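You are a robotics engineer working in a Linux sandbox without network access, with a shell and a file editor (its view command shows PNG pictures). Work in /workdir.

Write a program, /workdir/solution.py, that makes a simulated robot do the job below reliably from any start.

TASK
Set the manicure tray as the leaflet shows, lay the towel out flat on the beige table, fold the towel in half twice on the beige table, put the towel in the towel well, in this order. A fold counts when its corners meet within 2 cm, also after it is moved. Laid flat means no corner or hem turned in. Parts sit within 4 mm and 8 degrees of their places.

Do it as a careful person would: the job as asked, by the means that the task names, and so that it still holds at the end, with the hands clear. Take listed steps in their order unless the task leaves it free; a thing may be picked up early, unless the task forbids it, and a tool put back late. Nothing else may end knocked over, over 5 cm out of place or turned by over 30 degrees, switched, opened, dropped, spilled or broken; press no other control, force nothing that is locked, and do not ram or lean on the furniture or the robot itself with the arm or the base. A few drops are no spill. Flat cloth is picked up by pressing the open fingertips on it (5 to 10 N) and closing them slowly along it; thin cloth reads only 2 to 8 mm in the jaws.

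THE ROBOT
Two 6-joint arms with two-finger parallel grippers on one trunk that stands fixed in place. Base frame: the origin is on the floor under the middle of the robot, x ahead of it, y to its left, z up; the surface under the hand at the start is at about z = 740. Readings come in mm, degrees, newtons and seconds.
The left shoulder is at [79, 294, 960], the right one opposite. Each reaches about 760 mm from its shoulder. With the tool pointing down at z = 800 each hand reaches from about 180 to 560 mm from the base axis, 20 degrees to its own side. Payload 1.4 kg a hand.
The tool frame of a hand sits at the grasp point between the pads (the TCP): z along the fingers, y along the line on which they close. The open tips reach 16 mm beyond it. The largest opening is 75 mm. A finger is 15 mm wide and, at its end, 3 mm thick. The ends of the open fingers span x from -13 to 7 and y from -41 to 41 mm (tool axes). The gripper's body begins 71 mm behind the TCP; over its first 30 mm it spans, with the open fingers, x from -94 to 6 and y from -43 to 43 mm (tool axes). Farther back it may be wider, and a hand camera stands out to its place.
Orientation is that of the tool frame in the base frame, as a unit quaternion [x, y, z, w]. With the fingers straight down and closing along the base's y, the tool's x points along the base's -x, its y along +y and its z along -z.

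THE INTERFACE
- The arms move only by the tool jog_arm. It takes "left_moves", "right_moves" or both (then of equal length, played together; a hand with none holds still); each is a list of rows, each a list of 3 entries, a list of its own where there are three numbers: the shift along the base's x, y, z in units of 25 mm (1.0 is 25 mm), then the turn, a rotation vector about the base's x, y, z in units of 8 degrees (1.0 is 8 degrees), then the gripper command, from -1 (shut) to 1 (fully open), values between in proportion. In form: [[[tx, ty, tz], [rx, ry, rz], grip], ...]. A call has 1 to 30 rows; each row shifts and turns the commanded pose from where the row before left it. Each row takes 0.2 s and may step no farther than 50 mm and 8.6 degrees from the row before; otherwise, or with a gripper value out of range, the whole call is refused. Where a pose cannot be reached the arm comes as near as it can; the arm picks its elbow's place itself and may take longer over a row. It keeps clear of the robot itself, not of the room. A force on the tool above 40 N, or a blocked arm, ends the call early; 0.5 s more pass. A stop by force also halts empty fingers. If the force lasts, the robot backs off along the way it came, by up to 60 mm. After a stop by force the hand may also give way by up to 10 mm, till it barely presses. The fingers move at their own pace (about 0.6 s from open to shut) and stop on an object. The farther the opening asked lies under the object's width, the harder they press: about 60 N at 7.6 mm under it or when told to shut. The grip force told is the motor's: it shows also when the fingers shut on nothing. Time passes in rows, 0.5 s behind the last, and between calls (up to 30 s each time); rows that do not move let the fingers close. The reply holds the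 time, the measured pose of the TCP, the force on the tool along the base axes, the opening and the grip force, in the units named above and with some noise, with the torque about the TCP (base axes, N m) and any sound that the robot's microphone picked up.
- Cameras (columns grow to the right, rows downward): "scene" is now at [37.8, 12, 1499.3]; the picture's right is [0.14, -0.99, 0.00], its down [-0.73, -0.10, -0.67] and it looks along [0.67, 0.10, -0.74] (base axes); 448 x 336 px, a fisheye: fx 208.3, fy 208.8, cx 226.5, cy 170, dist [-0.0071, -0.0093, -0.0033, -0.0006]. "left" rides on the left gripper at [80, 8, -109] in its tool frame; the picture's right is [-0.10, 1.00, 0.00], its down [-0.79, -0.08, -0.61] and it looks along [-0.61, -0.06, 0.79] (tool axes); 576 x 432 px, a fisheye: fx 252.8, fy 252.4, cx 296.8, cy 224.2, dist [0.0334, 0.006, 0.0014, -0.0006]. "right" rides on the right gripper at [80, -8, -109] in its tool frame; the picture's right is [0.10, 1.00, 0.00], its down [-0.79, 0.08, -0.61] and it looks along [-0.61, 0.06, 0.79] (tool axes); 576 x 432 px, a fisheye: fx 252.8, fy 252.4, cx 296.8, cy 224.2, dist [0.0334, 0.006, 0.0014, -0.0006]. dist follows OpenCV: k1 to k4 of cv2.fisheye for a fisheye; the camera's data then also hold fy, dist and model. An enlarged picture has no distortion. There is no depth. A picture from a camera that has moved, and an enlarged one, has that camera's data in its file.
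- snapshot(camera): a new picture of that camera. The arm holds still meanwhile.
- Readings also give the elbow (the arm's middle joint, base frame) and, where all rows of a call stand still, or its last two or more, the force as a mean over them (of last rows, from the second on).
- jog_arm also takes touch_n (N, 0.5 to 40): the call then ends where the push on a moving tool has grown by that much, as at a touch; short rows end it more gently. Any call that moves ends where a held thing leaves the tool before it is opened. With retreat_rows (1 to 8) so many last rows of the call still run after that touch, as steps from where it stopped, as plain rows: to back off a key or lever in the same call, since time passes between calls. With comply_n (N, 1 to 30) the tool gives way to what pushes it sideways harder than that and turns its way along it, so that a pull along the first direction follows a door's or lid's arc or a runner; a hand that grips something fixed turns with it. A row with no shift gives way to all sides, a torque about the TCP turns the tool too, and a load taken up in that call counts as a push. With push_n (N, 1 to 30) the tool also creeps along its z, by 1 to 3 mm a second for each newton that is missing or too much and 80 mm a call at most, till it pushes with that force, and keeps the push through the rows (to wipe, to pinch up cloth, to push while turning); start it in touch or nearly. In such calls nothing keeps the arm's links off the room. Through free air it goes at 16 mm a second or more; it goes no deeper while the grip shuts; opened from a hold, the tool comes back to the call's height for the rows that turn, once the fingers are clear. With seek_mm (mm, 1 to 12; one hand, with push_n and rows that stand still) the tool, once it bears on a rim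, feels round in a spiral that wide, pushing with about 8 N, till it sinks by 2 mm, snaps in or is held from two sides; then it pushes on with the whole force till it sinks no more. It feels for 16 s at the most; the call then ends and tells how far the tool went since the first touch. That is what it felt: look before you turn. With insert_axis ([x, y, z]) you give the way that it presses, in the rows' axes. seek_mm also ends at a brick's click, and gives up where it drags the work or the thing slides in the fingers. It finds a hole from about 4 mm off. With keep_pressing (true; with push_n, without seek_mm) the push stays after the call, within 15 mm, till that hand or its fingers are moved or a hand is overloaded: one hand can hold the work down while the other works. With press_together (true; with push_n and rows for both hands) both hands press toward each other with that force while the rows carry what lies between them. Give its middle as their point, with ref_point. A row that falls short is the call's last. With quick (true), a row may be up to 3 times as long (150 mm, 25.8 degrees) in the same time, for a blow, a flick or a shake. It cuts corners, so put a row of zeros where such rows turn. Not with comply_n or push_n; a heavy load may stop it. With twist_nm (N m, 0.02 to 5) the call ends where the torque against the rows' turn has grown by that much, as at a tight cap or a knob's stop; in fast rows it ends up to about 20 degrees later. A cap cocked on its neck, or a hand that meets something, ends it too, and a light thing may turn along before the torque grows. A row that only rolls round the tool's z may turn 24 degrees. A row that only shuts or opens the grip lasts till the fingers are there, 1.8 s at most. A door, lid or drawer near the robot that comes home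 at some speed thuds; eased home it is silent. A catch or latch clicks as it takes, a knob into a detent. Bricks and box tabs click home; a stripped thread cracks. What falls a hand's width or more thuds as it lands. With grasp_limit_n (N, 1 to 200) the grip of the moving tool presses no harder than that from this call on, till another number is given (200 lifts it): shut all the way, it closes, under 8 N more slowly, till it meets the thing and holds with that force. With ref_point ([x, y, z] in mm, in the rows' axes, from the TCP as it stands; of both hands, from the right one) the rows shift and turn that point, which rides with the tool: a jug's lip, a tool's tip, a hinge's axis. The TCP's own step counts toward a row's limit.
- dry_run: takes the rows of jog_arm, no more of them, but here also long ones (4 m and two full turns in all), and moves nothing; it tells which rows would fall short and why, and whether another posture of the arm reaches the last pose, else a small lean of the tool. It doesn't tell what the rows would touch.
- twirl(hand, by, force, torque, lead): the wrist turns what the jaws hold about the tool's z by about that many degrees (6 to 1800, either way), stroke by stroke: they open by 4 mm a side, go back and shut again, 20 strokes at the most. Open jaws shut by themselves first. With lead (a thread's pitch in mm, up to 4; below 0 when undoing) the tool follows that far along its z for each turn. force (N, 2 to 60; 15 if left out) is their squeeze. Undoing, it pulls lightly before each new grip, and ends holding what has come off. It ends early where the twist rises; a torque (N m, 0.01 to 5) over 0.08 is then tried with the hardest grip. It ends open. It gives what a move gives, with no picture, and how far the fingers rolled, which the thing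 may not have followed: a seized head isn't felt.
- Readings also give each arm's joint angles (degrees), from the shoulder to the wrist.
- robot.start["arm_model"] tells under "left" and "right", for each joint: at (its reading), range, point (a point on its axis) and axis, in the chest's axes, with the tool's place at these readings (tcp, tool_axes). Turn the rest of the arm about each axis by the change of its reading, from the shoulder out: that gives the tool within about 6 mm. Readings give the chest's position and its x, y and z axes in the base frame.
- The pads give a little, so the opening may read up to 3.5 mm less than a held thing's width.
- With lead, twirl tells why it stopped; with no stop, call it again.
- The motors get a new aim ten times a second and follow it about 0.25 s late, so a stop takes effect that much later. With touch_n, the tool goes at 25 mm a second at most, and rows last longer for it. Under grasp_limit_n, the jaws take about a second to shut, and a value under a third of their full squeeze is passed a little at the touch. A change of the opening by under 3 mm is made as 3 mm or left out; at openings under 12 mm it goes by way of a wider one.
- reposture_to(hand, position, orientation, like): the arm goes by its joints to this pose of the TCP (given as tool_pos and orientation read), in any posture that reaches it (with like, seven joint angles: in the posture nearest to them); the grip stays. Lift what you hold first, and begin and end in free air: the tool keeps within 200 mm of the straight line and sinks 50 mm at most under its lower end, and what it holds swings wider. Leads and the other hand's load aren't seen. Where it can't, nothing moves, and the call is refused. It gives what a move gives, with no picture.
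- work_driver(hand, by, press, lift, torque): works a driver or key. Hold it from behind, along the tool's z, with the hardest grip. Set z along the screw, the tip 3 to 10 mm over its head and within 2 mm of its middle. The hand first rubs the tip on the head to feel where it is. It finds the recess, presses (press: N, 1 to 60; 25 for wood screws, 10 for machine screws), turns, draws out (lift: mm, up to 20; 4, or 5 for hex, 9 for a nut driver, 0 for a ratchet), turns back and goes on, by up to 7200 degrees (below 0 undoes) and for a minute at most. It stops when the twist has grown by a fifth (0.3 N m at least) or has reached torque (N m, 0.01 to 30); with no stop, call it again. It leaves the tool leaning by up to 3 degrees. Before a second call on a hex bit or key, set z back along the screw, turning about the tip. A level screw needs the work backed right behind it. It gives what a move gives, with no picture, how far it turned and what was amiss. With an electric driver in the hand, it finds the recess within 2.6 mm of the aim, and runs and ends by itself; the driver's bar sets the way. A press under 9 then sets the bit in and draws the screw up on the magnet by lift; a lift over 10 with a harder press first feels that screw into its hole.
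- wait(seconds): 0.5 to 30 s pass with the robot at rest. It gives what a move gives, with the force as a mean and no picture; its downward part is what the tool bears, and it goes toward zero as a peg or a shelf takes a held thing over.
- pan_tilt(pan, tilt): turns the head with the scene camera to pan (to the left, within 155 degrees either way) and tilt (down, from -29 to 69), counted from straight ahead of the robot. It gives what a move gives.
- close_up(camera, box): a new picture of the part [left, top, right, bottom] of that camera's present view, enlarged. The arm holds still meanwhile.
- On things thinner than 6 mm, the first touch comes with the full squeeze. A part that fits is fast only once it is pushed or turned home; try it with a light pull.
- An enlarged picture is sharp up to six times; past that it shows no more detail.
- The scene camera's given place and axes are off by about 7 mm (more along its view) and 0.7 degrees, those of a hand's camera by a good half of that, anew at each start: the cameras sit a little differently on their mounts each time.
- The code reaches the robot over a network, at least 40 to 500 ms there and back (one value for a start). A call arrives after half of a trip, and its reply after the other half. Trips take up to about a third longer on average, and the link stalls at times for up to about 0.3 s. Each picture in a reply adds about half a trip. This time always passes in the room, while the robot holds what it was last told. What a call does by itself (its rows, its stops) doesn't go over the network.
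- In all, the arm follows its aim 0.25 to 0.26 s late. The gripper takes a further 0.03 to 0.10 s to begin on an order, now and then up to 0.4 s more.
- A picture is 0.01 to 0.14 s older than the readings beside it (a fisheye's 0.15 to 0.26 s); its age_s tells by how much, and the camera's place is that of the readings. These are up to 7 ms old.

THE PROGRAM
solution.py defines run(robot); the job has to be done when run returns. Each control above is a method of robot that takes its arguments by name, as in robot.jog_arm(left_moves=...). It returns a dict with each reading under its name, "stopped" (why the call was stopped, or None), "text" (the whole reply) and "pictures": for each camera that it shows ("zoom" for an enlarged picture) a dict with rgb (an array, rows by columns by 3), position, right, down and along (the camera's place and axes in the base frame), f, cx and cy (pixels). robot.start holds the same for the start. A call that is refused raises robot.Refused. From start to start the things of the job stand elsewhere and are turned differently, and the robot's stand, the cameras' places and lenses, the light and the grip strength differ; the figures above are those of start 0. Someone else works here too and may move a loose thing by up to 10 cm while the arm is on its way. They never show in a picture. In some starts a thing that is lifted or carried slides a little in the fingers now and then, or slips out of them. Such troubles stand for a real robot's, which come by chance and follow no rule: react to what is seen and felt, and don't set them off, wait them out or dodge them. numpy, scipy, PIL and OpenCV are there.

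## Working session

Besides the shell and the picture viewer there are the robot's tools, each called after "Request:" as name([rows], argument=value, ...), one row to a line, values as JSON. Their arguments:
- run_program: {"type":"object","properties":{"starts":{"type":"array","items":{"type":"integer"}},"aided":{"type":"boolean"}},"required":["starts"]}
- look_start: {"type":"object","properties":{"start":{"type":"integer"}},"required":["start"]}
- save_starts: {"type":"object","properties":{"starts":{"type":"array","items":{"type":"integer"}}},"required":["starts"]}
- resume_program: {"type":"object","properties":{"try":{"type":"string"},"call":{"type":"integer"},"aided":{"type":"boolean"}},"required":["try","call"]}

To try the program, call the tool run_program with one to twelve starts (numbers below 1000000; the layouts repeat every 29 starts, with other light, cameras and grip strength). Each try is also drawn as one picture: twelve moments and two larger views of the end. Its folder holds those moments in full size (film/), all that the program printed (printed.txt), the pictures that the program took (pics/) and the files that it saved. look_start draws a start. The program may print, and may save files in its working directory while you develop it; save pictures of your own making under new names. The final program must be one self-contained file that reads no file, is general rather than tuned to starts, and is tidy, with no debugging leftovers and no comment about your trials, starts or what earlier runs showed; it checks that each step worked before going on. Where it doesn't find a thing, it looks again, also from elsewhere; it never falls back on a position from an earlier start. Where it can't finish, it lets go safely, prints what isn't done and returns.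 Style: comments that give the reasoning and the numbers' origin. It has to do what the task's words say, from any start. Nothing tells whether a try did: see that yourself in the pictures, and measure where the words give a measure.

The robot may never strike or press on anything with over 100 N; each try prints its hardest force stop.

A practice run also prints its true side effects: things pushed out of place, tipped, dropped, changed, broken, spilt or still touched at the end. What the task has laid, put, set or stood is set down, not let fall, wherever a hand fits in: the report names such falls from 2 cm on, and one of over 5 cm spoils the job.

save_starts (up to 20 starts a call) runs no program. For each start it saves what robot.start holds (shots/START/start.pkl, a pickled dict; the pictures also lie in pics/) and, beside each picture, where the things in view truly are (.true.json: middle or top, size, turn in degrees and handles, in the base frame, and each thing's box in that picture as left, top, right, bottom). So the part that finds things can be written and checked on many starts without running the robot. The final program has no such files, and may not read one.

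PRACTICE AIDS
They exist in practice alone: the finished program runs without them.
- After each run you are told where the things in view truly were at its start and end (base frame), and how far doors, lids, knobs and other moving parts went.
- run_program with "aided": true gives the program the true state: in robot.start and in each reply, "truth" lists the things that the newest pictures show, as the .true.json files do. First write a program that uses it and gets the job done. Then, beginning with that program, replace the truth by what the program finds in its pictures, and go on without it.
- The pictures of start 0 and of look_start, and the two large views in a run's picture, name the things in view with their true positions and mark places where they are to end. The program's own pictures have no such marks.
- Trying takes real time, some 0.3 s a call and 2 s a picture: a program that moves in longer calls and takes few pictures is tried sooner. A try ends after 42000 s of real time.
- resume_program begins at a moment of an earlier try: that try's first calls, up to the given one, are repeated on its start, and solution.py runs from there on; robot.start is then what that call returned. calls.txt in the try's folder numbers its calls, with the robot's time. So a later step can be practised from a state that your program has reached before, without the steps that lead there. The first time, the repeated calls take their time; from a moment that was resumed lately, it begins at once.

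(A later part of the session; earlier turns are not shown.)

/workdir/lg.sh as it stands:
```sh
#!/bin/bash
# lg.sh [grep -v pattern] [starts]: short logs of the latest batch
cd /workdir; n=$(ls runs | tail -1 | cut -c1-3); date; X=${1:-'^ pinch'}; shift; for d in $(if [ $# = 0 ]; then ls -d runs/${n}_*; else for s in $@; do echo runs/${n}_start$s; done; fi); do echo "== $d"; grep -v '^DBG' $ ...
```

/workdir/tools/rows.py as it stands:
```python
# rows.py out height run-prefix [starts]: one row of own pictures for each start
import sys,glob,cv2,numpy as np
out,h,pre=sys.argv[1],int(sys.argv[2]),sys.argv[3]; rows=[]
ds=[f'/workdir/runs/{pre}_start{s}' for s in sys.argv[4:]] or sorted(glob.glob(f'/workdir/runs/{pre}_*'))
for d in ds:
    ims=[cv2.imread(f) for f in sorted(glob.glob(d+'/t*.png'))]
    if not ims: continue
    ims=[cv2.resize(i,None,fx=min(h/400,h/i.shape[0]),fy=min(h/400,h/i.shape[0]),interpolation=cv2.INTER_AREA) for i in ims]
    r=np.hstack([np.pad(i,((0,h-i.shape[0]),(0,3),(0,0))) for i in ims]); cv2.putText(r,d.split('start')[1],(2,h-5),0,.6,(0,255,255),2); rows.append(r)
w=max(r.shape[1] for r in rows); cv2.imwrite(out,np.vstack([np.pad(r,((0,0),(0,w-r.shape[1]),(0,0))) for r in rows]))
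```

Request:
run_program(starts=[0,2,7,11,16,19,21,25,26,27,5,14], aided=true)

```text
start 0: the program ran to its end; ended at 309 s after 141 calls; force stops 1, the hardest at 58 N; side effects: none; picture: runs/045_start0/film.png
truly, at the start (base frame, mm): manicure tray middle [425.0, 16.0, 752.0], turned -89.0 degrees; hand lotion bottle middle [605.0, -326.0, 768.0], turned -117.0 degrees; cleanser bottle middle [430.0, -504.0, 782.0], turned 74.0 degrees; shine block middle [542.0, -382.0, 782.0], turned 152.0 degrees; salon file middle [522.0, -215.0, 805.0], turned -90.0 degrees; soaking cup middle [308.0, -430.0, 761.0], turned -95.0 degrees; cuticle cream jar middle [244.0, -225.0, 766.0], turned -176.0 degrees; dappen pot middle [470.0, -406.0, 758.0], turned 161.0 degrees; cuticle pusher middle [375.0, -295.0, 806.0], turned -90.0 degrees; towel middle [410.0, 228.0, 764.0], its own corners [[500.0, 294.0, 744.0], [417.0, 238.0, 743.0], [254.0, 177.0, 750.0], [454.0, 303.0, 762.0]], 28% lying open; beige table top [627.0, -390.0, 740.0], turned -90.0 degrees; towel well top [363.0, 15.0, 746.0], turned -89.0 degrees; manicure board middle [410.0, -255.0, 754.0], turned -90.0 degrees
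truly, at the end (base frame, mm): manicure tray middle [425.0, 16.0, 752.0], turned -89.0 degrees; hand lotion bottle middle [605.0, -326.0, 768.0], turned -117.0 degrees; cleanser bottle middle [430.0, -504.0, 782.0], turned 74.0 degrees; shine block middle [542.0, -382.0, 782.0], turned 152.0 degrees; salon file middle [522.0, -215.0, 805.0], turned -90.0 degrees; soaking cup middle [308.0, -430.0, 761.0], turned -95.0 degrees; cuticle cream jar middle [244.0, -225.0, 766.0], turned -176.0 degrees; dappen pot middle [470.0, -406.0, 758.0], turned 161.0 degrees; cuticle pusher middle [375.0, -295.0, 806.0], turned -90.0 degrees; towel middle [300.0, 393.0, 753.0], its own corners [[212.0, 437.0, 748.0], [212.0, 455.0, 751.0], [214.0, 441.0, 763.0], [214.0, 428.0, 743.0]], 28% lying open; beige table top [627.0, -390.0, 740.0], turned -90.0 degrees; towel well top [363.0, 15.0, 746.0], turned -89.0 degrees

start 2: the program ran to its end; ended at 401 s after 157 calls; force stops 0; side effects: none; picture: runs/045_start2/film.png
truly, at the start (base frame, mm): manicure tray middle [395.0, -58.0, 752.0], turned -5.0 degrees; hand lotion bottle middle [490.0, -350.0, 797.0], turned 58.0 degrees; cleanser bottle middle [382.0, -529.0, 782.0], turned 90.0 degrees; shine block middle [285.0, -410.0, 790.0], turned -176.0 degrees; salon file middle [466.0, -303.0, 805.0], turned -89.0 degrees; soaking cup middle [197.0, -516.0, 761.0], turned 81.0 degrees; cuticle cream jar middle [536.0, -460.0, 762.0], turned -140.0 degrees; dappen pot middle [444.0, -489.0, 758.0], turned -60.0 degrees; cuticle pusher middle [319.0, -385.0, 806.0], turned -89.0 degrees; towel middle [360.0, 171.0, 764.0], its own corners [[473.0, 206.0, 745.0], [372.0, 177.0, 743.0], [197.0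, 188.0, 755.0], [425.0, 215.0, 757.0]], 28% lying open; beige table top [577.0, -490.0, 740.0], turned -90.0 degrees; towel well top [390.0, -120.0, 746.0], turned -5.0 degrees; manicure board middle [354.0, -344.0, 754.0], turned -89.0 degrees
truly, at the end (base frame, mm): manicure tray middle [395.0, -58.0, 752.0], turned -5.0 degrees; hand lotion bottle middle [490.0, -350.0, 797.0], turned 58.0 degrees; cleanser bottle middle [382.0, -529.0, 782.0], turned 90.0 degrees; shine block middle [285.0, -410.0, 790.0], turned -176.0 degrees; salon file middle [466.0, -303.0, 805.0], turned -89.0 degrees; soaking cup middle [197.0, -516.0, 761.0], turned 81.0 degrees; cuticle cream jar middle [536.0, -460.0, 762.0], turned -140.0 degrees; dappen pot middle [444.0, -489.0, 758.0], turned -60.0 degrees; cuticle pusher middle [319.0, -385.0, 806.0], turned -89.0 degrees; towel middle [603.0, 245.0, 761.0], its own corners [[587.0, 150.0, 747.0], [589.0, 163.0, 753.0], [490.0, 337.0, 743.0], [528.0, 268.0, 743.0]], 26% lying open; towel well top [390.0, -120.0, 746.0], turned -5.0 degrees

start 7: the program ran to its end; ended at 344 s after 143 calls; force stops 0; side effects: none; picture: runs/045_start7/film.png
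truly, at the start (base frame, mm): manicure tray middle [424.0, 35.0, 752.0], turned -157.0 degrees; hand lotion bottle middle [531.0, -418.0, 789.0], turned 126.0 degrees; cleanser bottle middle [388.0, -378.0, 755.0], turned 1.0 degrees; shine block middle [341.0, -256.0, 790.0], turned 56.0 degrees; salon file middle [523.0, -215.0, 805.0], turned -90.0 degrees; soaking cup middle [272.0, -341.0, 766.0], turned -170.0 degrees; cuticle cream jar middle [461.0, -367.0, 762.0], turned -144.0 degrees; dappen pot middle [293.0, -261.0, 766.0], turned -168.0 degrees; cuticle pusher middle [375.0, -295.0, 806.0], turned -90.0 degrees; towel middle [515.0, 238.0, 768.0], its own corners [[599.0, 310.0, 744.0], [519.0, 248.0, 743.0], [372.0, 165.0, 763.0], [547.0, 315.0, 751.0]], 23% lying open; beige table top [627.0, -390.0, 740.0], turned -90.0 degrees; towel well top [400.0, 92.0, 746.0], turned -157.0 degrees; manicure board middle [410.0, -255.0, 754.0], turned -90.0 degrees
truly, at the end (base frame, mm): manicure tray middle [424.0, 35.0, 752.0], turned -157.0 degrees; hand lotion bottle middle [531.0, -418.0, 789.0], turned 126.0 degrees; cleanser bottle middle [388.0, -378.0, 755.0], turned 1.0 degrees; shine block middle [341.0, -256.0, 790.0], turned 56.0 degrees; salon file middle [523.0, -215.0, 805.0], turned -90.0 degrees; soaking cup middle [272.0, -341.0, 766.0], turned -170.0 degrees; cuticle cream jar middle [461.0, -367.0, 762.0], turned -144.0 degrees; dappen pot middle [293.0, -261.0, 766.0], turned -168.0 degrees; cuticle pusher middle [375.0, -295.0, 806.0], turned -90.0 degrees; towel middle [396.0, 365.0, 745.0], its own corners [[520.0, 520.0, 743.0], [576.0, 272.0, 744.0], [381.0, 258.0, 755.0], [257.0, 468.0, 756.0]], 82% lying open; beige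 table top [627.0, -390.0, 740.0], turned -90.0 degrees; towel well top [400.0, 92.0, 746.0], turned -157.0 degrees

start 11: the program ran to its end; ended at 403 s after 171 calls; force stops 0; side effects: none; picture: runs/045_start11/film.png
truly, at the start (base frame, mm): manicure tray middle [427.0, 31.0, 752.0], turned 169.0 degrees; hand lotion bottle middle [463.0, -464.0, 789.0], turned 178.0 degrees; cleanser bottle middle [624.0, -253.0, 782.0], turned -70.0 degrees; shine block middle [366.0, -492.0, 782.0], turned -173.0 degrees; salon file middle [523.0, -215.0, 805.0], turned -90.0 degrees; soaking cup middle [609.0, -359.0, 761.0], turned -146.0 degrees; cuticle cream jar middle [390.0, -396.0, 762.0], turned 166.0 degrees; dappen pot middle [291.0, -265.0, 766.0], turned -54.0 degrees; cuticle pusher middle [375.0, -295.0, 806.0], turned -90.0 degrees; towel middle [410.0, 258.0, 764.0], its own corners [[506.0, 312.0, 744.0], [418.0, 260.0, 743.0], [259.0, 213.0, 747.0], [461.0, 342.0, 747.0]], 29% lying open; beige table top [627.0, -390.0, 740.0], turned -90.0 degrees; towel well top [439.0, 92.0, 746.0], turned 169.0 degrees; manicure board middle [410.0, -255.0, 754.0], turned -90.0 degrees
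truly, at the end (base frame, mm): manicure tray middle [427.0, 31.0, 752.0], turned 169.0 degrees; hand lotion bottle middle [463.0, -464.0, 789.0], turned 178.0 degrees; cleanser bottle middle [624.0, -253.0, 782.0], turned -70.0 degrees; shine block middle [366.0, -492.0, 782.0], turned -173.0 degrees; salon file middle [523.0, -215.0, 805.0], turned -90.0 degrees; soaking cup middle [609.0, -359.0, 761.0], turned -146.0 degrees; cuticle cream jar middle [390.0, -396.0, 762.0], turned 166.0 degrees; dappen pot middle [291.0, -265.0, 766.0], turned -54.0 degrees; cuticle pusher middle [375.0, -295.0, 806.0], turned -90.0 degrees; towel middle [480.0, 268.0, 753.0], its own corners [[397.0, 220.0, 758.0], [392.0, 212.0, 747.0], [390.0, 220.0, 743.0], [399.0, 234.0, 765.0]], 28% lying open; beige table top [627.0, -390.0, 740.0], turned -90.0 degrees; towel well top [439.0, 92.0, 746.0], turned 169.0 degrees

start 16: the program ran to its end; ended at 322 s after 144 calls; force stops 1, the hardest at 40 N; side effects: none; picture: runs/045_start16/film.png
truly, at the start (base frame, mm): manicure tray middle [414.0, -6.0, 752.0], turned -79.0 degrees; hand lotion bottle middle [270.0, -291.0, 797.0], turned 104.0 degrees; cleanser bottle middle [592.0, -247.0, 755.0], turned -90.0 degrees; shine block middle [439.0, -470.0, 782.0], turned 2.0 degrees; salon file middle [512.0, -210.0, 805.0], turned -90.0 degrees; soaking cup middle [504.0, -409.0, 761.0], turned 66.0 degrees; cuticle cream jar middle [289.0, -209.0, 770.0], turned -90.0 degrees; dappen pot middle [585.0, -328.0, 758.0], turned -136.0 degrees; cuticle pusher middle [365.0, -291.0, 806.0], turned -90.0 degrees; towel middle [384.0, 307.0, 763.0], its own corners [[495.0, 340.0, 745.0], [401.0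, 313.0, 743.0], [221.0, 313.0, 751.0], [448.0, 366.0, 752.0]], 28% lying open; beige table top [627.0, -390.0, 740.0], turned -90.0 degrees; towel well top [353.0, -18.0, 746.0], turned -79.0 degrees; manicure board middle [400.0, -251.0, 754.0], turned -90.0 degrees
truly, at the end (base frame, mm): manicure tray middle [414.0, -6.0, 752.0], turned -79.0 degrees; hand lotion bottle middle [270.0, -291.0, 797.0], turned 104.0 degrees; cleanser bottle middle [592.0, -247.0, 755.0], turned -90.0 degrees; shine block middle [439.0, -470.0, 782.0], turned 2.0 degrees; salon file middle [512.0, -210.0, 805.0], turned -90.0 degrees; soaking cup middle [504.0, -409.0, 761.0], turned 66.0 degrees; cuticle cream jar middle [289.0, -209.0, 770.0], turned -90.0 degrees; dappen pot middle [585.0, -328.0, 758.0], turned -136.0 degrees; cuticle pusher middle [365.0, -291.0, 806.0], turned -90.0 degrees; towel middle [312.0, 367.0, 753.0], its own corners [[230.0, 425.0, 749.0], [234.0, 439.0, 757.0], [234.0, 423.0, 763.0], [230.0, 418.0, 743.0]], 27% lying open; beige table top [627.0, -390.0, 740.0], turned -90.0 degrees; towel well top [353.0, -18.0, 746.0], turned -79.0 degrees

start 19: the program ran to its end; ended at 432 s after 173 calls; force stops 0; side effects: none; picture: runs/045_start19/film.png
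truly, at the start (base frame, mm): manicure tray middle [430.0, -27.0, 752.0], turned -97.0 degrees; hand lotion bottle middle [353.0, -473.0, 789.0], turned -71.0 degrees; cleanser bottle middle [503.0, -442.0, 782.0], turned 173.0 degrees; shine block middle [339.0, -259.0, 790.0], turned 156.0 degrees; salon file middle [523.0, -215.0, 805.0], turned -90.0 degrees; soaking cup middle [265.0, -266.0, 769.0], turned -77.0 degrees; cuticle cream jar middle [468.0, -218.0, 770.0], turned -88.0 degrees; dappen pot middle [557.0, -302.0, 766.0], turned -144.0 degrees; cuticle pusher middle [375.0, -295.0, 806.0], turned -90.0 degrees; towel middle [460.0, 303.0, 762.0], its own corners [[560.0, 357.0, 744.0], [469.0, 311.0, 743.0], [300.0, 265.0, 758.0], [513.0, 375.0, 754.0]], 29% lying open; beige table top [627.0, -390.0, 740.0], turned -90.0 degrees; towel well top [368.0, -19.0, 746.0], turned -97.0 degrees; manicure board middle [410.0, -255.0, 754.0], turned -90.0 degrees
truly, at the end (base frame, mm): manicure tray middle [430.0, -27.0, 752.0], turned -97.0 degrees; hand lotion bottle middle [353.0, -473.0, 789.0], turned -71.0 degrees; cleanser bottle middle [503.0, -442.0, 782.0], turned 173.0 degrees; shine block middle [339.0, -259.0, 790.0], turned 156.0 degrees; salon file middle [523.0, -215.0, 805.0], turned -90.0 degrees; soaking cup middle [265.0, -266.0, 769.0], turned -77.0 degrees; cuticle cream jar middle [468.0, -218.0, 770.0], turned -88.0 degrees; dappen pot middle [557.0, -302.0, 766.0], turned -144.0 degrees; cuticle pusher middle [375.0, -295.0, 806.0], turned -90.0 degrees; towel middle [346.0, 257.0, 746.0], its own corners [[258.0, 375.0, 747.0], [275.0, 124.0, 750.0], [273.0, 134.0, 743.0], [269.0, 390.0, 744.0]], 53% lying open; beige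 table top [627.0, -390.0, 740.0], turned -90.0 degrees; towel well top [368.0, -19.0, 746.0], turned -97.0 degrees

start 21: the program ran to its end; ended at 431 s after 183 calls; force stops 0; side effects: none; picture: runs/045_start21/film.png
truly, at the start (base frame, mm): manicure tray middle [425.0, 67.0, 752.0], turned 172.0 degrees; hand lotion bottle middle [600.0, -325.0, 789.0], turned 86.0 degrees; cleanser bottle middle [436.0, -225.0, 790.0], turned 47.0 degrees; shine block middle [486.0, -198.0, 790.0], turned 84.0 degrees; salon file middle [518.0, -210.0, 805.0], turned -90.0 degrees; soaking cup middle [272.0, -392.0, 761.0], turned 17.0 degrees; cuticle cream jar middle [524.0, -438.0, 762.0], turned 9.0 degrees; dappen pot middle [311.0, -295.0, 766.0], turned -130.0 degrees; cuticle pusher middle [370.0, -289.0, 806.0], turned -90.0 degrees; towel middle [467.0, 304.0, 763.0], its own corners [[572.0, 350.0, 745.0], [476.0, 313.0, 743.0], [305.0, 295.0, 750.0], [524.0, 372.0, 749.0]], 28% lying open; beige table top [628.0, -390.0, 740.0], turned -90.0 degrees; towel well top [434.0, 128.0, 746.0], turned 172.0 degrees; manicure board middle [405.0, -250.0, 754.0], turned -90.0 degrees
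truly, at the end (base frame, mm): manicure tray middle [425.0, 67.0, 752.0], turned 172.0 degrees; hand lotion bottle middle [600.0, -325.0, 789.0], turned 86.0 degrees; cleanser bottle middle [436.0, -225.0, 790.0], turned 47.0 degrees; shine block middle [486.0, -198.0, 790.0], turned 84.0 degrees; salon file middle [518.0, -210.0, 805.0], turned -90.0 degrees; soaking cup middle [272.0, -392.0, 761.0], turned 17.0 degrees; cuticle cream jar middle [524.0, -438.0, 762.0], turned 9.0 degrees; dappen pot middle [311.0, -295.0, 766.0], turned -130.0 degrees; cuticle pusher middle [370.0, -289.0, 806.0], turned -90.0 degrees; towel middle [536.0, 361.0, 744.0], its own corners [[709.0, 458.0, 743.0], [674.0, 224.0, 743.0], [441.0, 244.0, 753.0], [476.0, 497.0, 751.0]], 84% lying open; beige table top [628.0, -390.0, 740.0], turned -90.0 degrees; towel well top [434.0, 128.0, 746.0], turned 172.0 degrees

start 25: the program ran to its end; ended at 481 s after 179 calls; force stops 0; side effects: none; picture: runs/045_start25/film.png
truly, at the start (base frame, mm): manicure tray middle [508.0, -10.0, 752.0], turned -1.0 degrees; hand lotion bottle middle [351.0, -535.0, 789.0], turned 96.0 degrees; cleanser bottle middle [530.0, -276.0, 790.0], turned 29.0 degrees; shine block middle [528.0, -445.0, 752.0], turned 0.0 degrees; salon file middle [573.0, -265.0, 805.0], turned -90.0 degrees; soaking cup middle [312.0, -436.0, 761.0], turned -35.0 degrees; cuticle cream jar middle [379.0, -240.0, 770.0], turned 88.0 degrees; dappen pot middle [612.0, -430.0, 758.0], turned -22.0 degrees; cuticle pusher middle [425.0, -345.0, 806.0], turned -90.0 degrees; towel middle [517.0, 248.0, 763.0], its own corners [[613.0, 309.0, 744.0], [527.0, 258.0, 743.0], [357.0,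 207.0, 747.0], [568.0, 321.0, 763.0]], 29% lying open; beige table top [678.0, -440.0, 740.0], turned -90.0 degrees; towel well top [507.0, -72.0, 746.0], turned -1.0 degrees; manicure board middle [460.0, -305.0, 754.0], turned -90.0 degrees
truly, at the end (base frame, mm): manicure tray middle [508.0, -10.0, 752.0], turned -1.0 degrees; hand lotion bottle middle [351.0, -535.0, 789.0], turned 96.0 degrees; cleanser bottle middle [530.0, -276.0, 790.0], turned 29.0 degrees; shine block middle [528.0, -445.0, 752.0], turned 0.0 degrees; salon file middle [573.0, -265.0, 805.0], turned -90.0 degrees; soaking cup middle [312.0, -436.0, 761.0], turned -35.0 degrees; cuticle cream jar middle [379.0, -240.0, 770.0], turned 88.0 degrees; dappen pot middle [612.0, -430.0, 758.0], turned -22.0 degrees; cuticle pusher middle [425.0, -345.0, 806.0], turned -90.0 degrees; towel middle [523.0, 309.0, 756.0], its own corners [[484.0, 330.0, 759.0], [390.0, 327.0, 743.0], [599.0, 467.0, 746.0], [523.0, 341.0, 756.0]], 34% lying open; beige table top [678.0, -440.0, 740.0], turned -90.0 degrees; towel well top [507.0, -72.0, 746.0], turned -1.0 degrees

start 26: the program ran to its end; ended at 406 s after 158 calls; force stops 2, the hardest at 40 N; side effects: none; picture: runs/045_start26/film.png
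truly, at the start (base frame, mm): manicure tray middle [434.0, -7.0, 752.0], turned -80.0 degrees; hand lotion bottle middle [588.0, -310.0, 789.0], turned -178.0 degrees; cleanser bottle middle [239.0, -229.0, 782.0], turned -165.0 degrees; shine block middle [476.0, -379.0, 782.0], turned 127.0 degrees; salon file middle [523.0, -215.0, 805.0], turned -90.0 degrees; soaking cup middle [357.0, -506.0, 761.0], turned 7.0 degrees; cuticle cream jar middle [609.0, -484.0, 762.0], turned -92.0 degrees; dappen pot middle [365.0, -249.0, 766.0], turned 33.0 degrees; cuticle pusher middle [375.0, -295.0, 806.0], turned -90.0 degrees; towel middle [428.0, 185.0, 763.0], its own corners [[524.0, 246.0, 744.0], [437.0, 194.0, 743.0], [268.0, 146.0, 753.0], [479.0, 257.0, 765.0]], 28% lying open; beige table top [627.0, -390.0, 740.0], turned -90.0 degrees; towel well top [373.0, -17.0, 746.0], turned -80.0 degrees; manicure board middle [410.0, -255.0, 754.0], turned -90.0 degrees
truly, at the end (base frame, mm): manicure tray middle [434.0, -7.0, 752.0], turned -80.0 degrees; hand lotion bottle middle [588.0, -310.0, 789.0], turned -178.0 degrees; cleanser bottle middle [239.0, -229.0, 782.0], turned -165.0 degrees; shine block middle [476.0, -379.0, 782.0], turned 127.0 degrees; salon file middle [523.0, -215.0, 805.0], turned -90.0 degrees; soaking cup middle [357.0, -506.0, 761.0], turned 7.0 degrees; cuticle cream jar middle [609.0, -484.0, 762.0], turned -92.0 degrees; dappen pot middle [365.0, -249.0, 766.0], turned 33.0 degrees; cuticle pusher middle [375.0, -295.0, 806.0], turned -90.0 degrees; towel middle [318.0, 365.0, 753.0], its own corners [[233.0, 420.0, 749.0], [235.0, 430.0, 758.0], [234.0, 413.0, 764.0], [234.0, 413.0, 743.0]], 28% lying open; beige table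 top [627.0, -390.0, 740.0], turned -90.0 degrees; towel well top [373.0, -17.0, 746.0], turned -80.0 degrees

start 27: the program ran to its end; ended at 368 s after 159 calls; force stops 0; side effects: none; picture: runs/045_start27/film.png
truly, at the start (base frame, mm): manicure tray middle [474.0, 87.0, 752.0], turned 167.0 degrees; hand lotion bottle middle [510.0, -317.0, 789.0], turned -122.0 degrees; cleanser bottle middle [662.0, -239.0, 773.0], turned 134.0 degrees; shine block middle [542.0, -227.0, 790.0], turned -79.0 degrees; salon file middle [573.0, -165.0, 805.0], turned -90.0 degrees; soaking cup middle [495.0, -163.0, 769.0], turned 79.0 degrees; cuticle cream jar middle [469.0, -470.0, 762.0], turned -138.0 degrees; dappen pot middle [322.0, -364.0, 758.0], turned -81.0 degrees; cuticle pusher middle [425.0, -245.0, 806.0], turned -90.0 degrees; towel middle [535.0, 285.0, 766.0], its own corners [[618.0, 357.0, 744.0], [541.0, 293.0, 743.0], [395.0, 209.0, 754.0], [563.0, 351.0, 743.0]], 26% lying open; beige table top [677.0, -340.0, 740.0], turned -90.0 degrees; towel well top [488.0, 148.0, 746.0], turned 167.0 degrees; manicure board middle [460.0, -205.0, 754.0], turned -90.0 degrees
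truly, at the end (base frame, mm): manicure tray middle [474.0, 86.0, 752.0], turned 167.0 degrees; hand lotion bottle middle [510.0, -317.0, 789.0], turned -122.0 degrees; cleanser bottle middle [662.0, -239.0, 773.0], turned 134.0 degrees; shine block middle [542.0, -227.0, 790.0], turned -79.0 degrees; salon file middle [573.0, -165.0, 805.0], turned -90.0 degrees; soaking cup middle [495.0, -163.0, 769.0], turned 79.0 degrees; cuticle cream jar middle [469.0, -470.0, 762.0], turned -138.0 degrees; dappen pot middle [322.0, -364.0, 758.0], turned -81.0 degrees; cuticle pusher middle [425.0, -245.0, 806.0], turned -90.0 degrees; towel middle [437.0, 360.0, 754.0], its own corners [[371.0, 525.0, 743.0], [347.0, 309.0, 743.0], [350.0, 270.0, 753.0], [559.0, 295.0, 743.0]], 47% lying open; beige table top [677.0, -340.0, 740.0], turned -90.0 degrees; towel well top [488.0, 146.0, 746.0], turned 167.0 degrees

start 5: the program ran to its end; ended at 401 s after 181 calls; force stops 0; side effects: none; picture: runs/045_start5/film.png
truly, at the start (base frame, mm): manicure tray middle [424.0, -66.0, 752.0], turned 158.0 degrees; hand lotion bottle middle [599.0, -324.0, 789.0], turned -165.0 degrees; cleanser bottle middle [351.0, -320.0, 790.0], turned 54.0 degrees; shine block middle [454.0, -308.0, 790.0], turned 57.0 degrees; salon file middle [505.0, -312.0, 805.0], turned -90.0 degrees; soaking cup middle [295.0, -590.0, 761.0], turned 169.0 degrees; cuticle cream jar middle [403.0, -465.0, 760.0], turned 0.0 degrees; dappen pot middle [583.0, -477.0, 758.0], turned -157.0 degrees; cuticle pusher middle [357.0, -392.0, 806.0], turned -90.0 degrees; towel middle [467.0, 153.0, 764.0], its own corners [[565.0, 207.0, 745.0], [471.0, 163.0, 743.0],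 [314.0, 137.0, 744.0], [520.0, 223.0, 757.0]], 25% lying open; beige table top [627.0, -490.0, 740.0], turned -90.0 degrees; towel well top [447.0, -9.0, 746.0], turned 158.0 degrees; manicure board middle [392.0, -352.0, 754.0], turned -90.0 degrees
truly, at the end (base frame, mm): manicure tray middle [426.0, -67.0, 752.0], turned 157.0 degrees; hand lotion bottle middle [599.0, -324.0, 789.0], turned -165.0 degrees; cleanser bottle middle [351.0, -320.0, 790.0], turned 54.0 degrees; shine block middle [454.0, -308.0, 790.0], turned 57.0 degrees; salon file middle [505.0, -312.0, 805.0], turned -90.0 degrees; soaking cup middle [295.0, -590.0, 761.0], turned 169.0 degrees; cuticle cream jar middle [403.0, -465.0, 760.0], turned 0.0 degrees; dappen pot middle [583.0, -477.0, 758.0], turned -157.0 degrees; cuticle pusher middle [357.0, -392.0, 806.0], turned -90.0 degrees; towel middle [549.0, 291.0, 754.0], its own corners [[592.0, 447.0, 721.0], [507.0, 362.0, 743.0], [563.0, 166.0, 743.0], [570.0, 166.0, 743.0]], 42% lying open; beige table top [627.0, -490.0, 740.0], turned -90.0 degrees; towel well top [451.0, -10.0, 746.0], turned 157.0 degrees

start 14: the program ran to its end; ended at 392 s after 152 calls; force stops 0; side effects: none; picture: runs/045_start14/film.png
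truly, at the start (base frame, mm): manicure tray middle [397.0, 20.0, 752.0], turned -97.0 degrees; hand lotion bottle middle [462.0, -459.0, 789.0], turned -94.0 degrees; cleanser bottle middle [281.0, -412.0, 782.0], turned 128.0 degrees; shine block middle [503.0, -338.0, 790.0], turned -150.0 degrees; salon file middle [479.0, -264.0, 805.0], turned -92.0 degrees; soaking cup middle [283.0, -486.0, 761.0], turned 106.0 degrees; cuticle cream jar middle [368.0, -427.0, 762.0], turned -46.0 degrees; dappen pot middle [430.0, -283.0, 766.0], turned 24.0 degrees; cuticle pusher middle [329.0, -339.0, 806.0], turned -92.0 degrees; towel middle [345.0, 233.0, 763.0], its own corners [[426.0, 312.0, 744.0], [352.0, 245.0, 743.0], [194.0, 164.0, 749.0], [371.0, 313.0, 747.0]], 27% lying open; beige table top [577.0, -440.0, 740.0], turned -90.0 degrees; towel well top [336.0, 28.0, 746.0], turned -97.0 degrees; manicure board middle [365.0, -300.0, 754.0], turned -92.0 degrees
truly, at the end (base frame, mm): manicure tray middle [397.0, 20.0, 752.0], turned -97.0 degrees; hand lotion bottle middle [462.0, -459.0, 789.0], turned -94.0 degrees; cleanser bottle middle [281.0, -412.0, 782.0], turned 128.0 degrees; shine block middle [503.0, -338.0, 790.0], turned -150.0 degrees; salon file middle [479.0, -264.0, 805.0], turned -92.0 degrees; soaking cup middle [283.0, -486.0, 761.0], turned 106.0 degrees; cuticle cream jar middle [368.0, -427.0, 762.0], turned -46.0 degrees; dappen pot middle [430.0, -283.0, 766.0], turned 24.0 degrees; cuticle pusher middle [329.0, -339.0, 806.0], turned -92.0 degrees; towel middle [540.0, 274.0, 755.0], its own corners [[529.0, 139.0, 750.0], [479.0, 155.0, 767.0], [551.0, 392.0, 743.0], [571.0, 302.0, 770.0]], 37% lying open; beige table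 top [577.0, -440.0, 740.0], turned -90.0 degrees; towel well top [336.0, 28.0, 746.0], turned -97.0 degrees
```

```bash
cd /workdir && W=230 ./lg.sh '^ pinch|^site' 0 16 26 11 19; W=130 ./lg.sh '^ pinch|^site|^  let|GAPS' 2 5 7 14 21 25 27; python tools/rows.py v/m.png 170 045 2 5 7 14 21 25 27
```

```text
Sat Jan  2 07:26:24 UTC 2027
== runs/045_start0
None t 8 open 0.28 top 810.0 area 247 rect [282. 127.]
turn_over t 82 open 0.81 top 760.0 area 707 rect [290. 261.]
  let ['r miss [6,1,2] slant 10 yaw 0','l miss [4,-1,0] slant 10 yaw -0'] [[290,174],[288,406]] [[284,423,776],[292,168,779],[578,155,749],[587,410,747]]
lay_toward t 154 open 1.0 top 750.0 area 875 rect [343. 261.]
  let ['r miss [4,2,6] slant 1 yaw -0','l miss [1,-3,-1] slant 9 yaw -0'] [[318,200],[289,427]] [[275,446,773],[320,196,783],[281,180,743],[253,433,743]]
first_fold t 233 open 0.52 top 760.0 area 447 rect [172. 275.]
   GAPS [250. 263.   8.  14. 242. 255.] [[2,263],[-3,14],[0,0],[0,255]] [750 751 743 743]
  let ['l miss [0,0,1] slant 1 yaw -0'] [[327,405]] [[252,433,751],[264,411,817],[286,360,784],[251,426,743]]
second_fold t 262 open 0.27 top 773.0 area 245 rect [180. 146.]
   GAPS [18. 11.  8. 11. 26. 18.] [[0,8],[3,26],[8,16],[0,0]] [749 756 764 743]
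  STOP the arm stopped: stopped in row 17 (left hand): the force on the tool passed its limit at 58 N (the readings are from after the stop); the commanded p [('left',[13.0,8.0,72.0,-95.0,-1.0,-97.0],{'wall': (36,224),'body2': (45
Towel: the arm stopped: stopped in row 17 (left hand): the force on the tool passed its limit at 58 N (the readings are from after the stop); the commanded pose is now the measured one
  let ['l miss [0,0,1] slant 1 yaw -0'] [[277,393]] [[242,426,759],[236,443,770],[256,440,790],[250,422,743]]
put_in_well t 285 open 0.28 top 773.0 area 244 rect [179. 146.]
   GAPS [19.  6.  9. 13. 28. 15.] [[0,9],[2,28],[3,15],[0,0]] [748 752 762 743]
  STOP the arm stopped: row 5 (row 5: the arm would meet the robot's body; short by 11.0 mm and 2.0 degrees) [('left',[6.0,10.0,71.0,-91.0,10.0,-90.0],{'body0': (15,198)}),('right',[-1.0,-46.0,6.0,-35.0,0.0,0.0],{})]
Towel: the arm stopped: row 5 (row 5: the arm would meet the robot's body; short by 11.0 mm and 2.0 degrees)
  let ['l miss [0,0,1] slant 1 yaw -0'] [[259,392]] [[234,436,748],[235,455,752],[237,441,764],[236,427,743]]
put_in_well t 307 open 0.28 top 773.0 area 243 rect [179. 146.]
   GAPS [18.  4.  9. 14. 27. 13.] [[0,9],[3,27],[2,13],[0,0]] [748 751 763 743]
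Towel: the left hand cannot get at the cloth
put_in_well t 307 open 0.28 top 773.0 area 243 rect [179. 146.]
   GAPS [18.  4.  9. 14. 27. 13.] [[0,9],[3,27],[2,13],[0,0]] [748 751 763 743]
TROUBLE cap
== runs/045_start16
None t 10 open 0.28 top 806.0 area 238 rect [281. 122.]
turn_over t 87 open 0.76 top 759.0 area 674 rect [277. 270.]
  let ['r miss [4,-1,-9] slant 1 yaw 0','l miss [2,-3,-1] slant 1 yaw -0'] [[288,188],[286,420]] [[281,433,773],[285,178,768],[588,183,748],[578,438,748]]
lay_toward t 157 open 1.0 top 750.0 area 878 rect [344. 264.]
  let ['r miss [4,-1,-9] slant 10 yaw -0','l miss [-2,-4,-3] slant 9 yaw -1'] [[304,184],[292,414]] [[282,432,775],[302,175,767],[264,168,743],[255,422,743]]
first_fold t 233 open 0.52 top 761.0 area 450 rect [174. 272.]
   GAPS [249. 259.   8.  12. 242. 252.] [[-2,259],[-6,10],[0,0],[-6,252]] [752 748 743 743]
  let ['l miss [-2,0,0] slant 0 yaw -0'] [[328,387]] [[256,426,752],[263,389,820],[280,349,785],[253,419,743]]
second_fold t 264 open 0.28 top 776.0 area 242 rect [182. 146.]
   GAPS [17. 10.  6. 14. 23. 13.] [[0,6],[4,22],[9,10],[0,0]] [749 760 764 743]
  STOP the arm stopped: stopped in row 12 (left hand): the force on the tool passed its limit at 40 N (the readings are from after the stop); the commanded p [('left',[12.0,6.0,71.0,-87.0,-3.0,-105.0],{'body0': (35,166)}),('right'
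Towel: the arm stopped: stopped in row 12 (left hand): the force on the tool passed its limit at 40 N (the readings are from after the stop); the commanded pose is now the measured one
  let ['l miss [-2,0,0] slant 0 yaw -0'] [[272,380]] [[239,423,749],[242,439,760],[252,427,774],[241,416,743]]
put_in_well t 294 open 0.26 top 774.0 area 241 rect [182. 145.]
   GAPS [15.  6.  5. 15. 20.  7.] [[0,5],[5,19],[6,4],[0,0]] [749 758 764 743]
  STOP the arm stopped: row 6 (row 6: the arm would meet the robot's body; short by 8.0 mm and 2.0 degrees) [('left',[4.0,7.0,74.0,-91.0,10.0,-94.0],{'body0': (13,198),'body2': (40,234)}),('right',[-0.0,-46.0,5.0,-35.0,-0.0,0.0],{
Towel: the arm stopped: row 6 (row 6: the arm would meet the robot's body; short by 8.0 mm and 2.0 degrees)
  let ['l miss [-2,0,0] slant 0 yaw -0'] [[256,379]] [[235,428,749],[240,442,759],[241,427,765],[236,423,743]]
put_in_well t 319 open 0.27 top 773.0 area 241 rect [181. 146.]
   GAPS [15.  4.  7. 16. 21.  6.] [[0,7],[4,21],[4,5],[0,0]] [749 757 763 743]
Towel: the left hand cannot get at the cloth
put_in_well t 319 open 0.27 top 773.0 area 241 rect [182. 146.]
   GAPS [15.  4.  7. 16. 21.  6.] [[0,7],[5,21],[4,5],[0,0]] [749 757 763 743]
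TROUBLE cap
== runs/045_start26
None t 11 open 0.28 top 808.0 area 255 rect [281. 127.]
turn_over t 102 open 0.75 top 759.0 area 656 rect [258. 269.]
  let ['r miss [3,2,4] slant 1 yaw -0','l miss [2,-1,-1] slant 0 yaw 0'] [[287,191],[286,422]] [[282,441,771],[289,188,781],[577,168,746],[586,427,747]]
lay_toward t 191 open 1.0 top 750.0 area 878 rect [342. 262.]
  let ['r miss [2,-2,-11] slant 10 yaw -0','l miss [-4,-4,-3] slant 10 yaw -1'] [[320,184],[291,415]] [[275,433,771],[321,183,762],[286,168,743],[260,424,743]]
first_fold t 281 open 0.52 top 763.0 area 450 rect [173. 273.]
   GAPS [246. 261.   6.  15. 240. 255.] [[1,261],[0,15],[0,0],[0,255]] [751 749 743 743]
  let ['l miss [-2,-1,2] slant 1 yaw -0'] [[331,390]] [[261,423,752],[267,398,815],[288,349,788],[260,418,743]]
second_fold t 321 open 0.27 top 775.0 area 243 rect [183. 143.]
   GAPS [11.  7.  6. 12. 17.  8.] [[-1,6],[3,17],[6,6],[0,0]] [749 759 765 743]
  STOP the arm stopped: stopped in row 16 (left hand): the force on the tool passed its limit at 40 N (the readings are from after the stop); the commanded p [('left',[9.0,7.0,72.0,-95.0,-1.0,-96.0],{'body2': (44,234)}),('right',[
Towel: the arm stopped: stopped in row 16 (left hand): the force on the tool passed its limit at 40 N (the readings are from after the stop); the commanded pose is now the measured one
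  let ['l miss [-2,-1,2] slant 1 yaw -0'] [[283,374]] [[249,416,760],[257,431,784],[270,421,790],[254,411,744]]
put_in_well t 349 open 0.27 top 774.0 area 243 rect [182. 145.]
   GAPS [11.  5.  7. 15. 18.  4.] [[0,7],[2,18],[3,3],[0,0]] [749 759 764 743]
  STOP the arm stopped: stopped in row 12 (left hand): the force on the tool passed its limit at 40 N (the readings are from after the stop); the commanded p [('left',[10.0,6.0,72.0,-87.0,-1.0,-96.0],{'body0': (29,198)}),('right',
Towel: the arm stopped: stopped in row 12 (left hand): the force on the tool passed its limit at 40 N (the readings are from after the stop); the commanded pose is now the measured one
  let ['l miss [-2,-1,2] slant 1 yaw -0'] [[262,375]] [[230,422,748],[231,434,758],[236,420,767],[231,414,743]]
put_in_well t 377 open 0.27 top 773.0 area 243 rect [181. 146.]
   GAPS [11.  5.  6. 16. 17.  1.] [[-1,6],[1,17],[1,1],[0,0]] [749 759 764 743]
  STOP the arm stopped: row 6 (row 6: the arm would meet the robot's body; short by 4.0 mm and 1.0 degrees) [('left',[10.0,3.0,74.0,-86.0,-1.0,-97.0],{'body0': (5,198),'body2': (39,234)}),('right',[0.0,-46.0,6.0,-35.0,-1.0,-0.0],{
Towel: the arm stopped: row 6 (row 6: the arm would meet the robot's body; short by 4.0 mm and 1.0 degrees)
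  let ['l miss [-2,-1,2] slant 1 yaw -0'] [[249,373]] [[229,425,749],[230,436,760],[231,420,765],[230,419,743]]
put_in_well t 404 open 0.28 top 773.0 area 243 rect [180. 146.]
   GAPS [10.  7.  7. 17. 17.  0.] [[-1,7],[2,17],[0,0],[0,0]] [749 758 764 743]
TROUBLE cap
== runs/045_start11
None t 10 open 0.29 top 809.0 area 247 rect [272. 129.]
turn_over t 92 open 0.77 top 758.0 area 657 rect [258. 267.]
  let ['r miss [4,-1,-8] slant 10 yaw 0','l miss [-2,-4,-3] slant 9 yaw -0'] [[290,246],[324,473]] [[319,492,776],[287,239,765],[578,187,749],[619,440,748]]
lay_toward t 170 open 1.0 top 749.0 area 874 rect [340. 264.]
  let ['r miss [4,3,9] slant 11 yaw -0','l miss [0,-6,-7] slant 1 yaw -1'] [[425,205],[446,428]] [[435,452,766],[422,197,785],[385,209,743],[413,465,743]]
first_fold t 256 open 0.53 top 771.0 area 441 rect [174. 269.]
   GAPS [249. 244.  13.   8. 262. 257.] [[-6,244],[7,-5],[0,0],[-6,257]] [749 764 743 743]
  let ['l miss [3,1,4] slant 1 yaw 1'] [[464,250]] [[393,240,798],[389,205,749],[385,213,743],[403,252,798]]
second_fold t 294 open 0.28 top 781.0 area 255 rect [191. 145.]
   GAPS [10.  7. 15.  9. 24. 19.] [[7,2],[4,-8],[0,0],[9,16]] [762 748 743 769]
 slide [425.7 241.8] [ 0. 10.] 2 z 15.1 [ 0.3 -0.2  3.9] [[1.1,4.2,-1.1],[1.5,9.3,-1.5],[1.5,9.6,-1.5],[1.2,9.8,-1.3]]
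fold slid t 323 open 0.28 top 780.0 area 255 rect [189. 147.]
   GAPS [ 9.  7. 15.  8. 24. 18.] [[7,1],[3,-8],[0,0],[8,16]] [760 748 743 766]
 slide [426.7 250.1] [  0. -10.] 2 z 14.8 [-0.5  1.2  4.7] [[-0.8,-3.2,0.6],[-1.3,-8.5,0.8],[-1.4,-10.1,0.7]]
fold slid t 348 open 0.28 top 779.0 area 256 rect [189. 146.]
   GAPS [ 9.  8. 14.  9. 23. 17.] [[8,1],[4,-8],[0,0],[8,15]] [759 748 743 765]
 slide [425.2 242.1] [10.  0.] 2 z 15.3 [ 1.2 -0.3  3. ] [[1.2,0.1,-0.6],[8.3,-0.5,-0.5],[10.3,-0.2,-0.2]]
fold slid t 374 open 0.28 top 779.0 area 255 rect [189. 146.]
   GAPS [10.  7. 14.  8. 24. 17.] [[7,2],[3,-8],[0,0],[7,16]] [759 747 743 765]
 slide [433.4 241.2] [ 0. 10.] 4 z 13.9 [ 0.2 -0.6  4.4] [[0.6,2.6,-0.8],[0.5,8.3,-0.8],[0.5,10.4,-0.9]]
fold slid t 401 open 0.28 top 778.0 area 256 rect [189. 147.]
   GAPS [ 9.  7. 14.  8. 23. 17.] [[7,1],[3,-8],[0,0],[6,15]] [758 747 743 765]
TROUBLE end
== runs/045_start19
None t 12 open 0.29 top 808.0 area 257 rect [282. 127.]
turn_over t 100 open 0.85 top 760.0 area 746 rect [296. 264.]
  let ['r miss [3,0,-9] slant 1 yaw 0','l miss [0,-2,-2] slant 1 yaw -0'] [[287,157],[284,389]] [[277,405,765],[287,152,767],[580,138,743],[585,394,748]]
lay_toward t 187 open 1.0 top 750.0 area 874 rect [343. 261.]
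  let ['r miss [2,5,5] slant 2 yaw 0','l miss [-4,0,-3] slant 1 yaw -0'] [[317,133],[300,361]] [[293,378,771],[317,125,780],[276,132,743],[272,388,744]]
first_fold t 277 open 0.53 top 762.0 area 445 rect [173. 271.]
   GAPS [251. 242.  15.   9. 265. 256.] [[0,242],[2,-9],[0,0],[6,256]] [752 750 743 744]
 slide [304.  255.8] [-10.   0.] 2 z 7.5 [ 0.1 -2.   6.1] [[-1.0,0.7,-0.4],[-3.5,-0.1,-0.5],[-10.2,0.5,0.1]]
fold slid t 307 open 0.53 top 761.0 area 445 rect [177. 268.]
   GAPS [253. 242.  19.  10. 267. 257.] [[-5,242],[2,-10],[0,0],[7,257]] [747 750 743 744]
 slide [295.3 255.9] [10.  0.] 2 z 7.8 [-0.4  1.1  4.8] [[0.8,0.0,-0.1],[7.4,-0.2,-0.4],[10.2,0.1,-0.3]]
fold slid t 335 open 0.52 top 761.0 area 441 rect [177. 267.]
   GAPS [250. 239.  18.  10. 264. 254.] [[-1,239],[1,-10],[0,0],[9,254]] [746 750 743 744]
 slide [297.9 255.4] [ 0. 10.] 2 z 7.4 [-0.1 -0.9  5.8] [[1.0,3.0,-0.5],[2.0,9.5,-0.4],[1.9,9.7,-0.6],[1.6,11.0,-0.3]]
fold slid t 367 open 0.51 top 761.0 area 442 rect [177. 267.]
   GAPS [246. 236.  19.  10. 261. 251.] [[0,236],[1,-10],[0,0],[13,251]] [746 750 743 744]
 slide [299.2 261. ] [  0. -10.] 4 z 6.6 [-0.6 -3.2  7.2] [[-0.0,-1.5,0.2],[-0.3,-7.2,0.7],[-0.4,-9.3,0.7]]
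fold slid t 398 open 0.51 top 761.0 area 443 rect [177. 267.]
   GAPS [246. 236.  19.  10. 261. 251.] [[0,236],[1,-10],[0,0],[12,251]] [747 750 743 744]
 slide [299.4 258.5] [-10.   0.] 4 z 6.8 [-0.4 -2.5  6.9] [[-0.8,0.3,-0.2],[-2.0,-0.2,0.1],[-8.6,0.7,0.4],[-8.7,0.6,0.1]]
fold slid t 429 open 0.53 top 761.0 area 447 rect [177. 268.]
   GAPS [252. 241.  19.  10. 266. 256.] [[-5,241],[2,-10],[0,0],[7,256]] [747 750 743 744]
TROUBLE end
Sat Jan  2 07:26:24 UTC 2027
== runs/045_start2
None t 11 open 0.28 top 811.0 area 239 rect [281. 120.]
Towel: the right hand cannot get at the cloth
turn_over t 75 open 0.31 top 800.0 area 271 rect [260. 135.]
shift t 102 open 0.37 top 797.0 area 313 rect [252. 166.]
shift t 132 open 0.47 top 789.0 area 391 rect [258. 202.]
shift t 166 open 0.46 top 789.0 area 392 rect [255. 200.]
turn_over t 277 open 0.23 top 819.0 area 241 rect [160. 241.]
Towel: the left hand got no cloth
shift t 334 open 0.24 top 811.0 area 249 rect [159. 244.]
Towel: the left hand got no cloth
shift t 399 open 0.26 top 806.0 area 255 rect [153. 239.]
TROUBLE cap
== runs/045_start5
None t 9 open 0.25 top 809.0 area 218 rect [272. 127.]
shift t 41 open 0.38 top 790.0 area 336 rect [297. 172.]
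turn_over t 113 open 0.54 top 778.0 area 464 rect [240. 263.]
lay_toward t 188 open 0.86 top 771.0 area 736 rect [265. 330.]
shift t 224 open 0.87 top 794.0 area 727 rect [256. 342.]
shift t 254 open 0.88 top 791.0 area 736 rect [251. 349.]
Towel: the cloth slipped out
lay_toward t 326 open 0.33 top 799.0 area 272 rect [325. 122.]
turn_over t 400 open 0.42 top 798.0 area 332 rect [146. 291.]
TROUBLE cap
== runs/045_start7
None t 11 open 0.23 top 811.0 area 210 rect [272. 116.]
shift t 46 open 0.59 top 790.0 area 499 rect [242. 256.]
lay_toward t 129 open 0.98 top 772.0 area 837 rect [342. 260.]
smooth t 161 open 0.95 top 768.0 area 807 rect [340. 256.]
smooth t 194 open 0.93 top 772.0 area 799 rect [338. 254.]
lay_toward t 275 open 0.87 top 774.0 area 729 rect [305. 273.]
smooth t 311 open 0.85 top 774.0 area 717 rect [303. 269.]
smooth t 342 open 0.82 top 766.0 area 694 rect [308. 262.]
TROUBLE cap
== runs/045_start14
None t 11 open 0.27 top 808.0 area 238 rect [281. 125.]
shift t 49 open 0.27 top 809.0 area 247 rect [143. 268.]
turn_over t 129 open 0.52 top 787.0 area 474 rect [271. 237.]
shift t 160 open 0.58 top 777.0 area 517 rect [270. 235.]
shift t 192 open 0.6 top 769.0 area 526 rect [266. 244.]
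shift t 226 open 0.58 top 768.0 area 508 rect [257. 246.]
turn_over t 308 open 0.5 top 777.0 area 442 rect [224. 282.]
turn_over t 390 open 0.37 top 787.0 area 334 rect [141. 296.]
TROUBLE cap
== runs/045_start21
None t 10 open 0.28 top 807.0 area 242 rect [287. 125.]
turn_over t 107 open 0.57 top 779.0 area 495 rect [210. 289.]
shift t 135 open 0.61 top 782.0 area 521 rect [258. 253.]
lay_toward t 211 open 0.94 top 761.0 area 812 rect [335. 267.]
smooth t 239 open 1.0 top 751.0 area 855 rect [340. 259.]
Towel: the free hem has not come down flat
first_fold t 324 open 0.45 top 784.0 area 409 rect [241. 262.]
lay_toward t 399 open 0.86 top 758.0 area 735 rect [290. 263.]
smooth t 429 open 0.84 top 757.0 area 722 rect [297. 262.]
TROUBLE cap
== runs/045_start25
None t 10 open 0.29 top 808.0 area 266 rect [290. 129.]
turn_over t 98 open 0.79 top 760.0 area 702 rect [289. 263.]
lay_toward t 182 open 1.0 top 748.0 area 873 rect [343. 262.]
first_fold t 276 open 0.52 top 760.0 area 455 rect [175. 272.]
second_fold t 310 open 0.28 top 789.0 area 242 rect [179. 158.]
draw_out t 358 open 0.26 top 787.0 area 221 rect [285. 125.]
shift t 389 open 0.26 top 785.0 area 214 rect [292. 128.]
turn_over t 479 open 0.34 top 795.0 area 288 rect [279. 172.]
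TROUBLE cap
== runs/045_start27
None t 10 open 0.26 top 814.0 area 242 rect [280. 130.]
shift t 40 open 0.32 top 806.0 area 311 rect [156. 278.]
shift t 66 open 0.35 top 800.0 area 324 rect [151. 284.]
shift t 97 open 0.39 top 794.0 area 344 rect [161. 306.]
draw_out t 138 open 0.53 top 774.0 area 470 rect [386. 190.]
turn_over t 217 open 0.55 top 764.0 area 487 rect [190. 271.]
lay_toward t 289 open 0.43 top 801.0 area 358 rect [209. 257.]
turn_over t 367 open 0.47 top 789.0 area 392 rect [212. 263.]
TROUBLE cap
```

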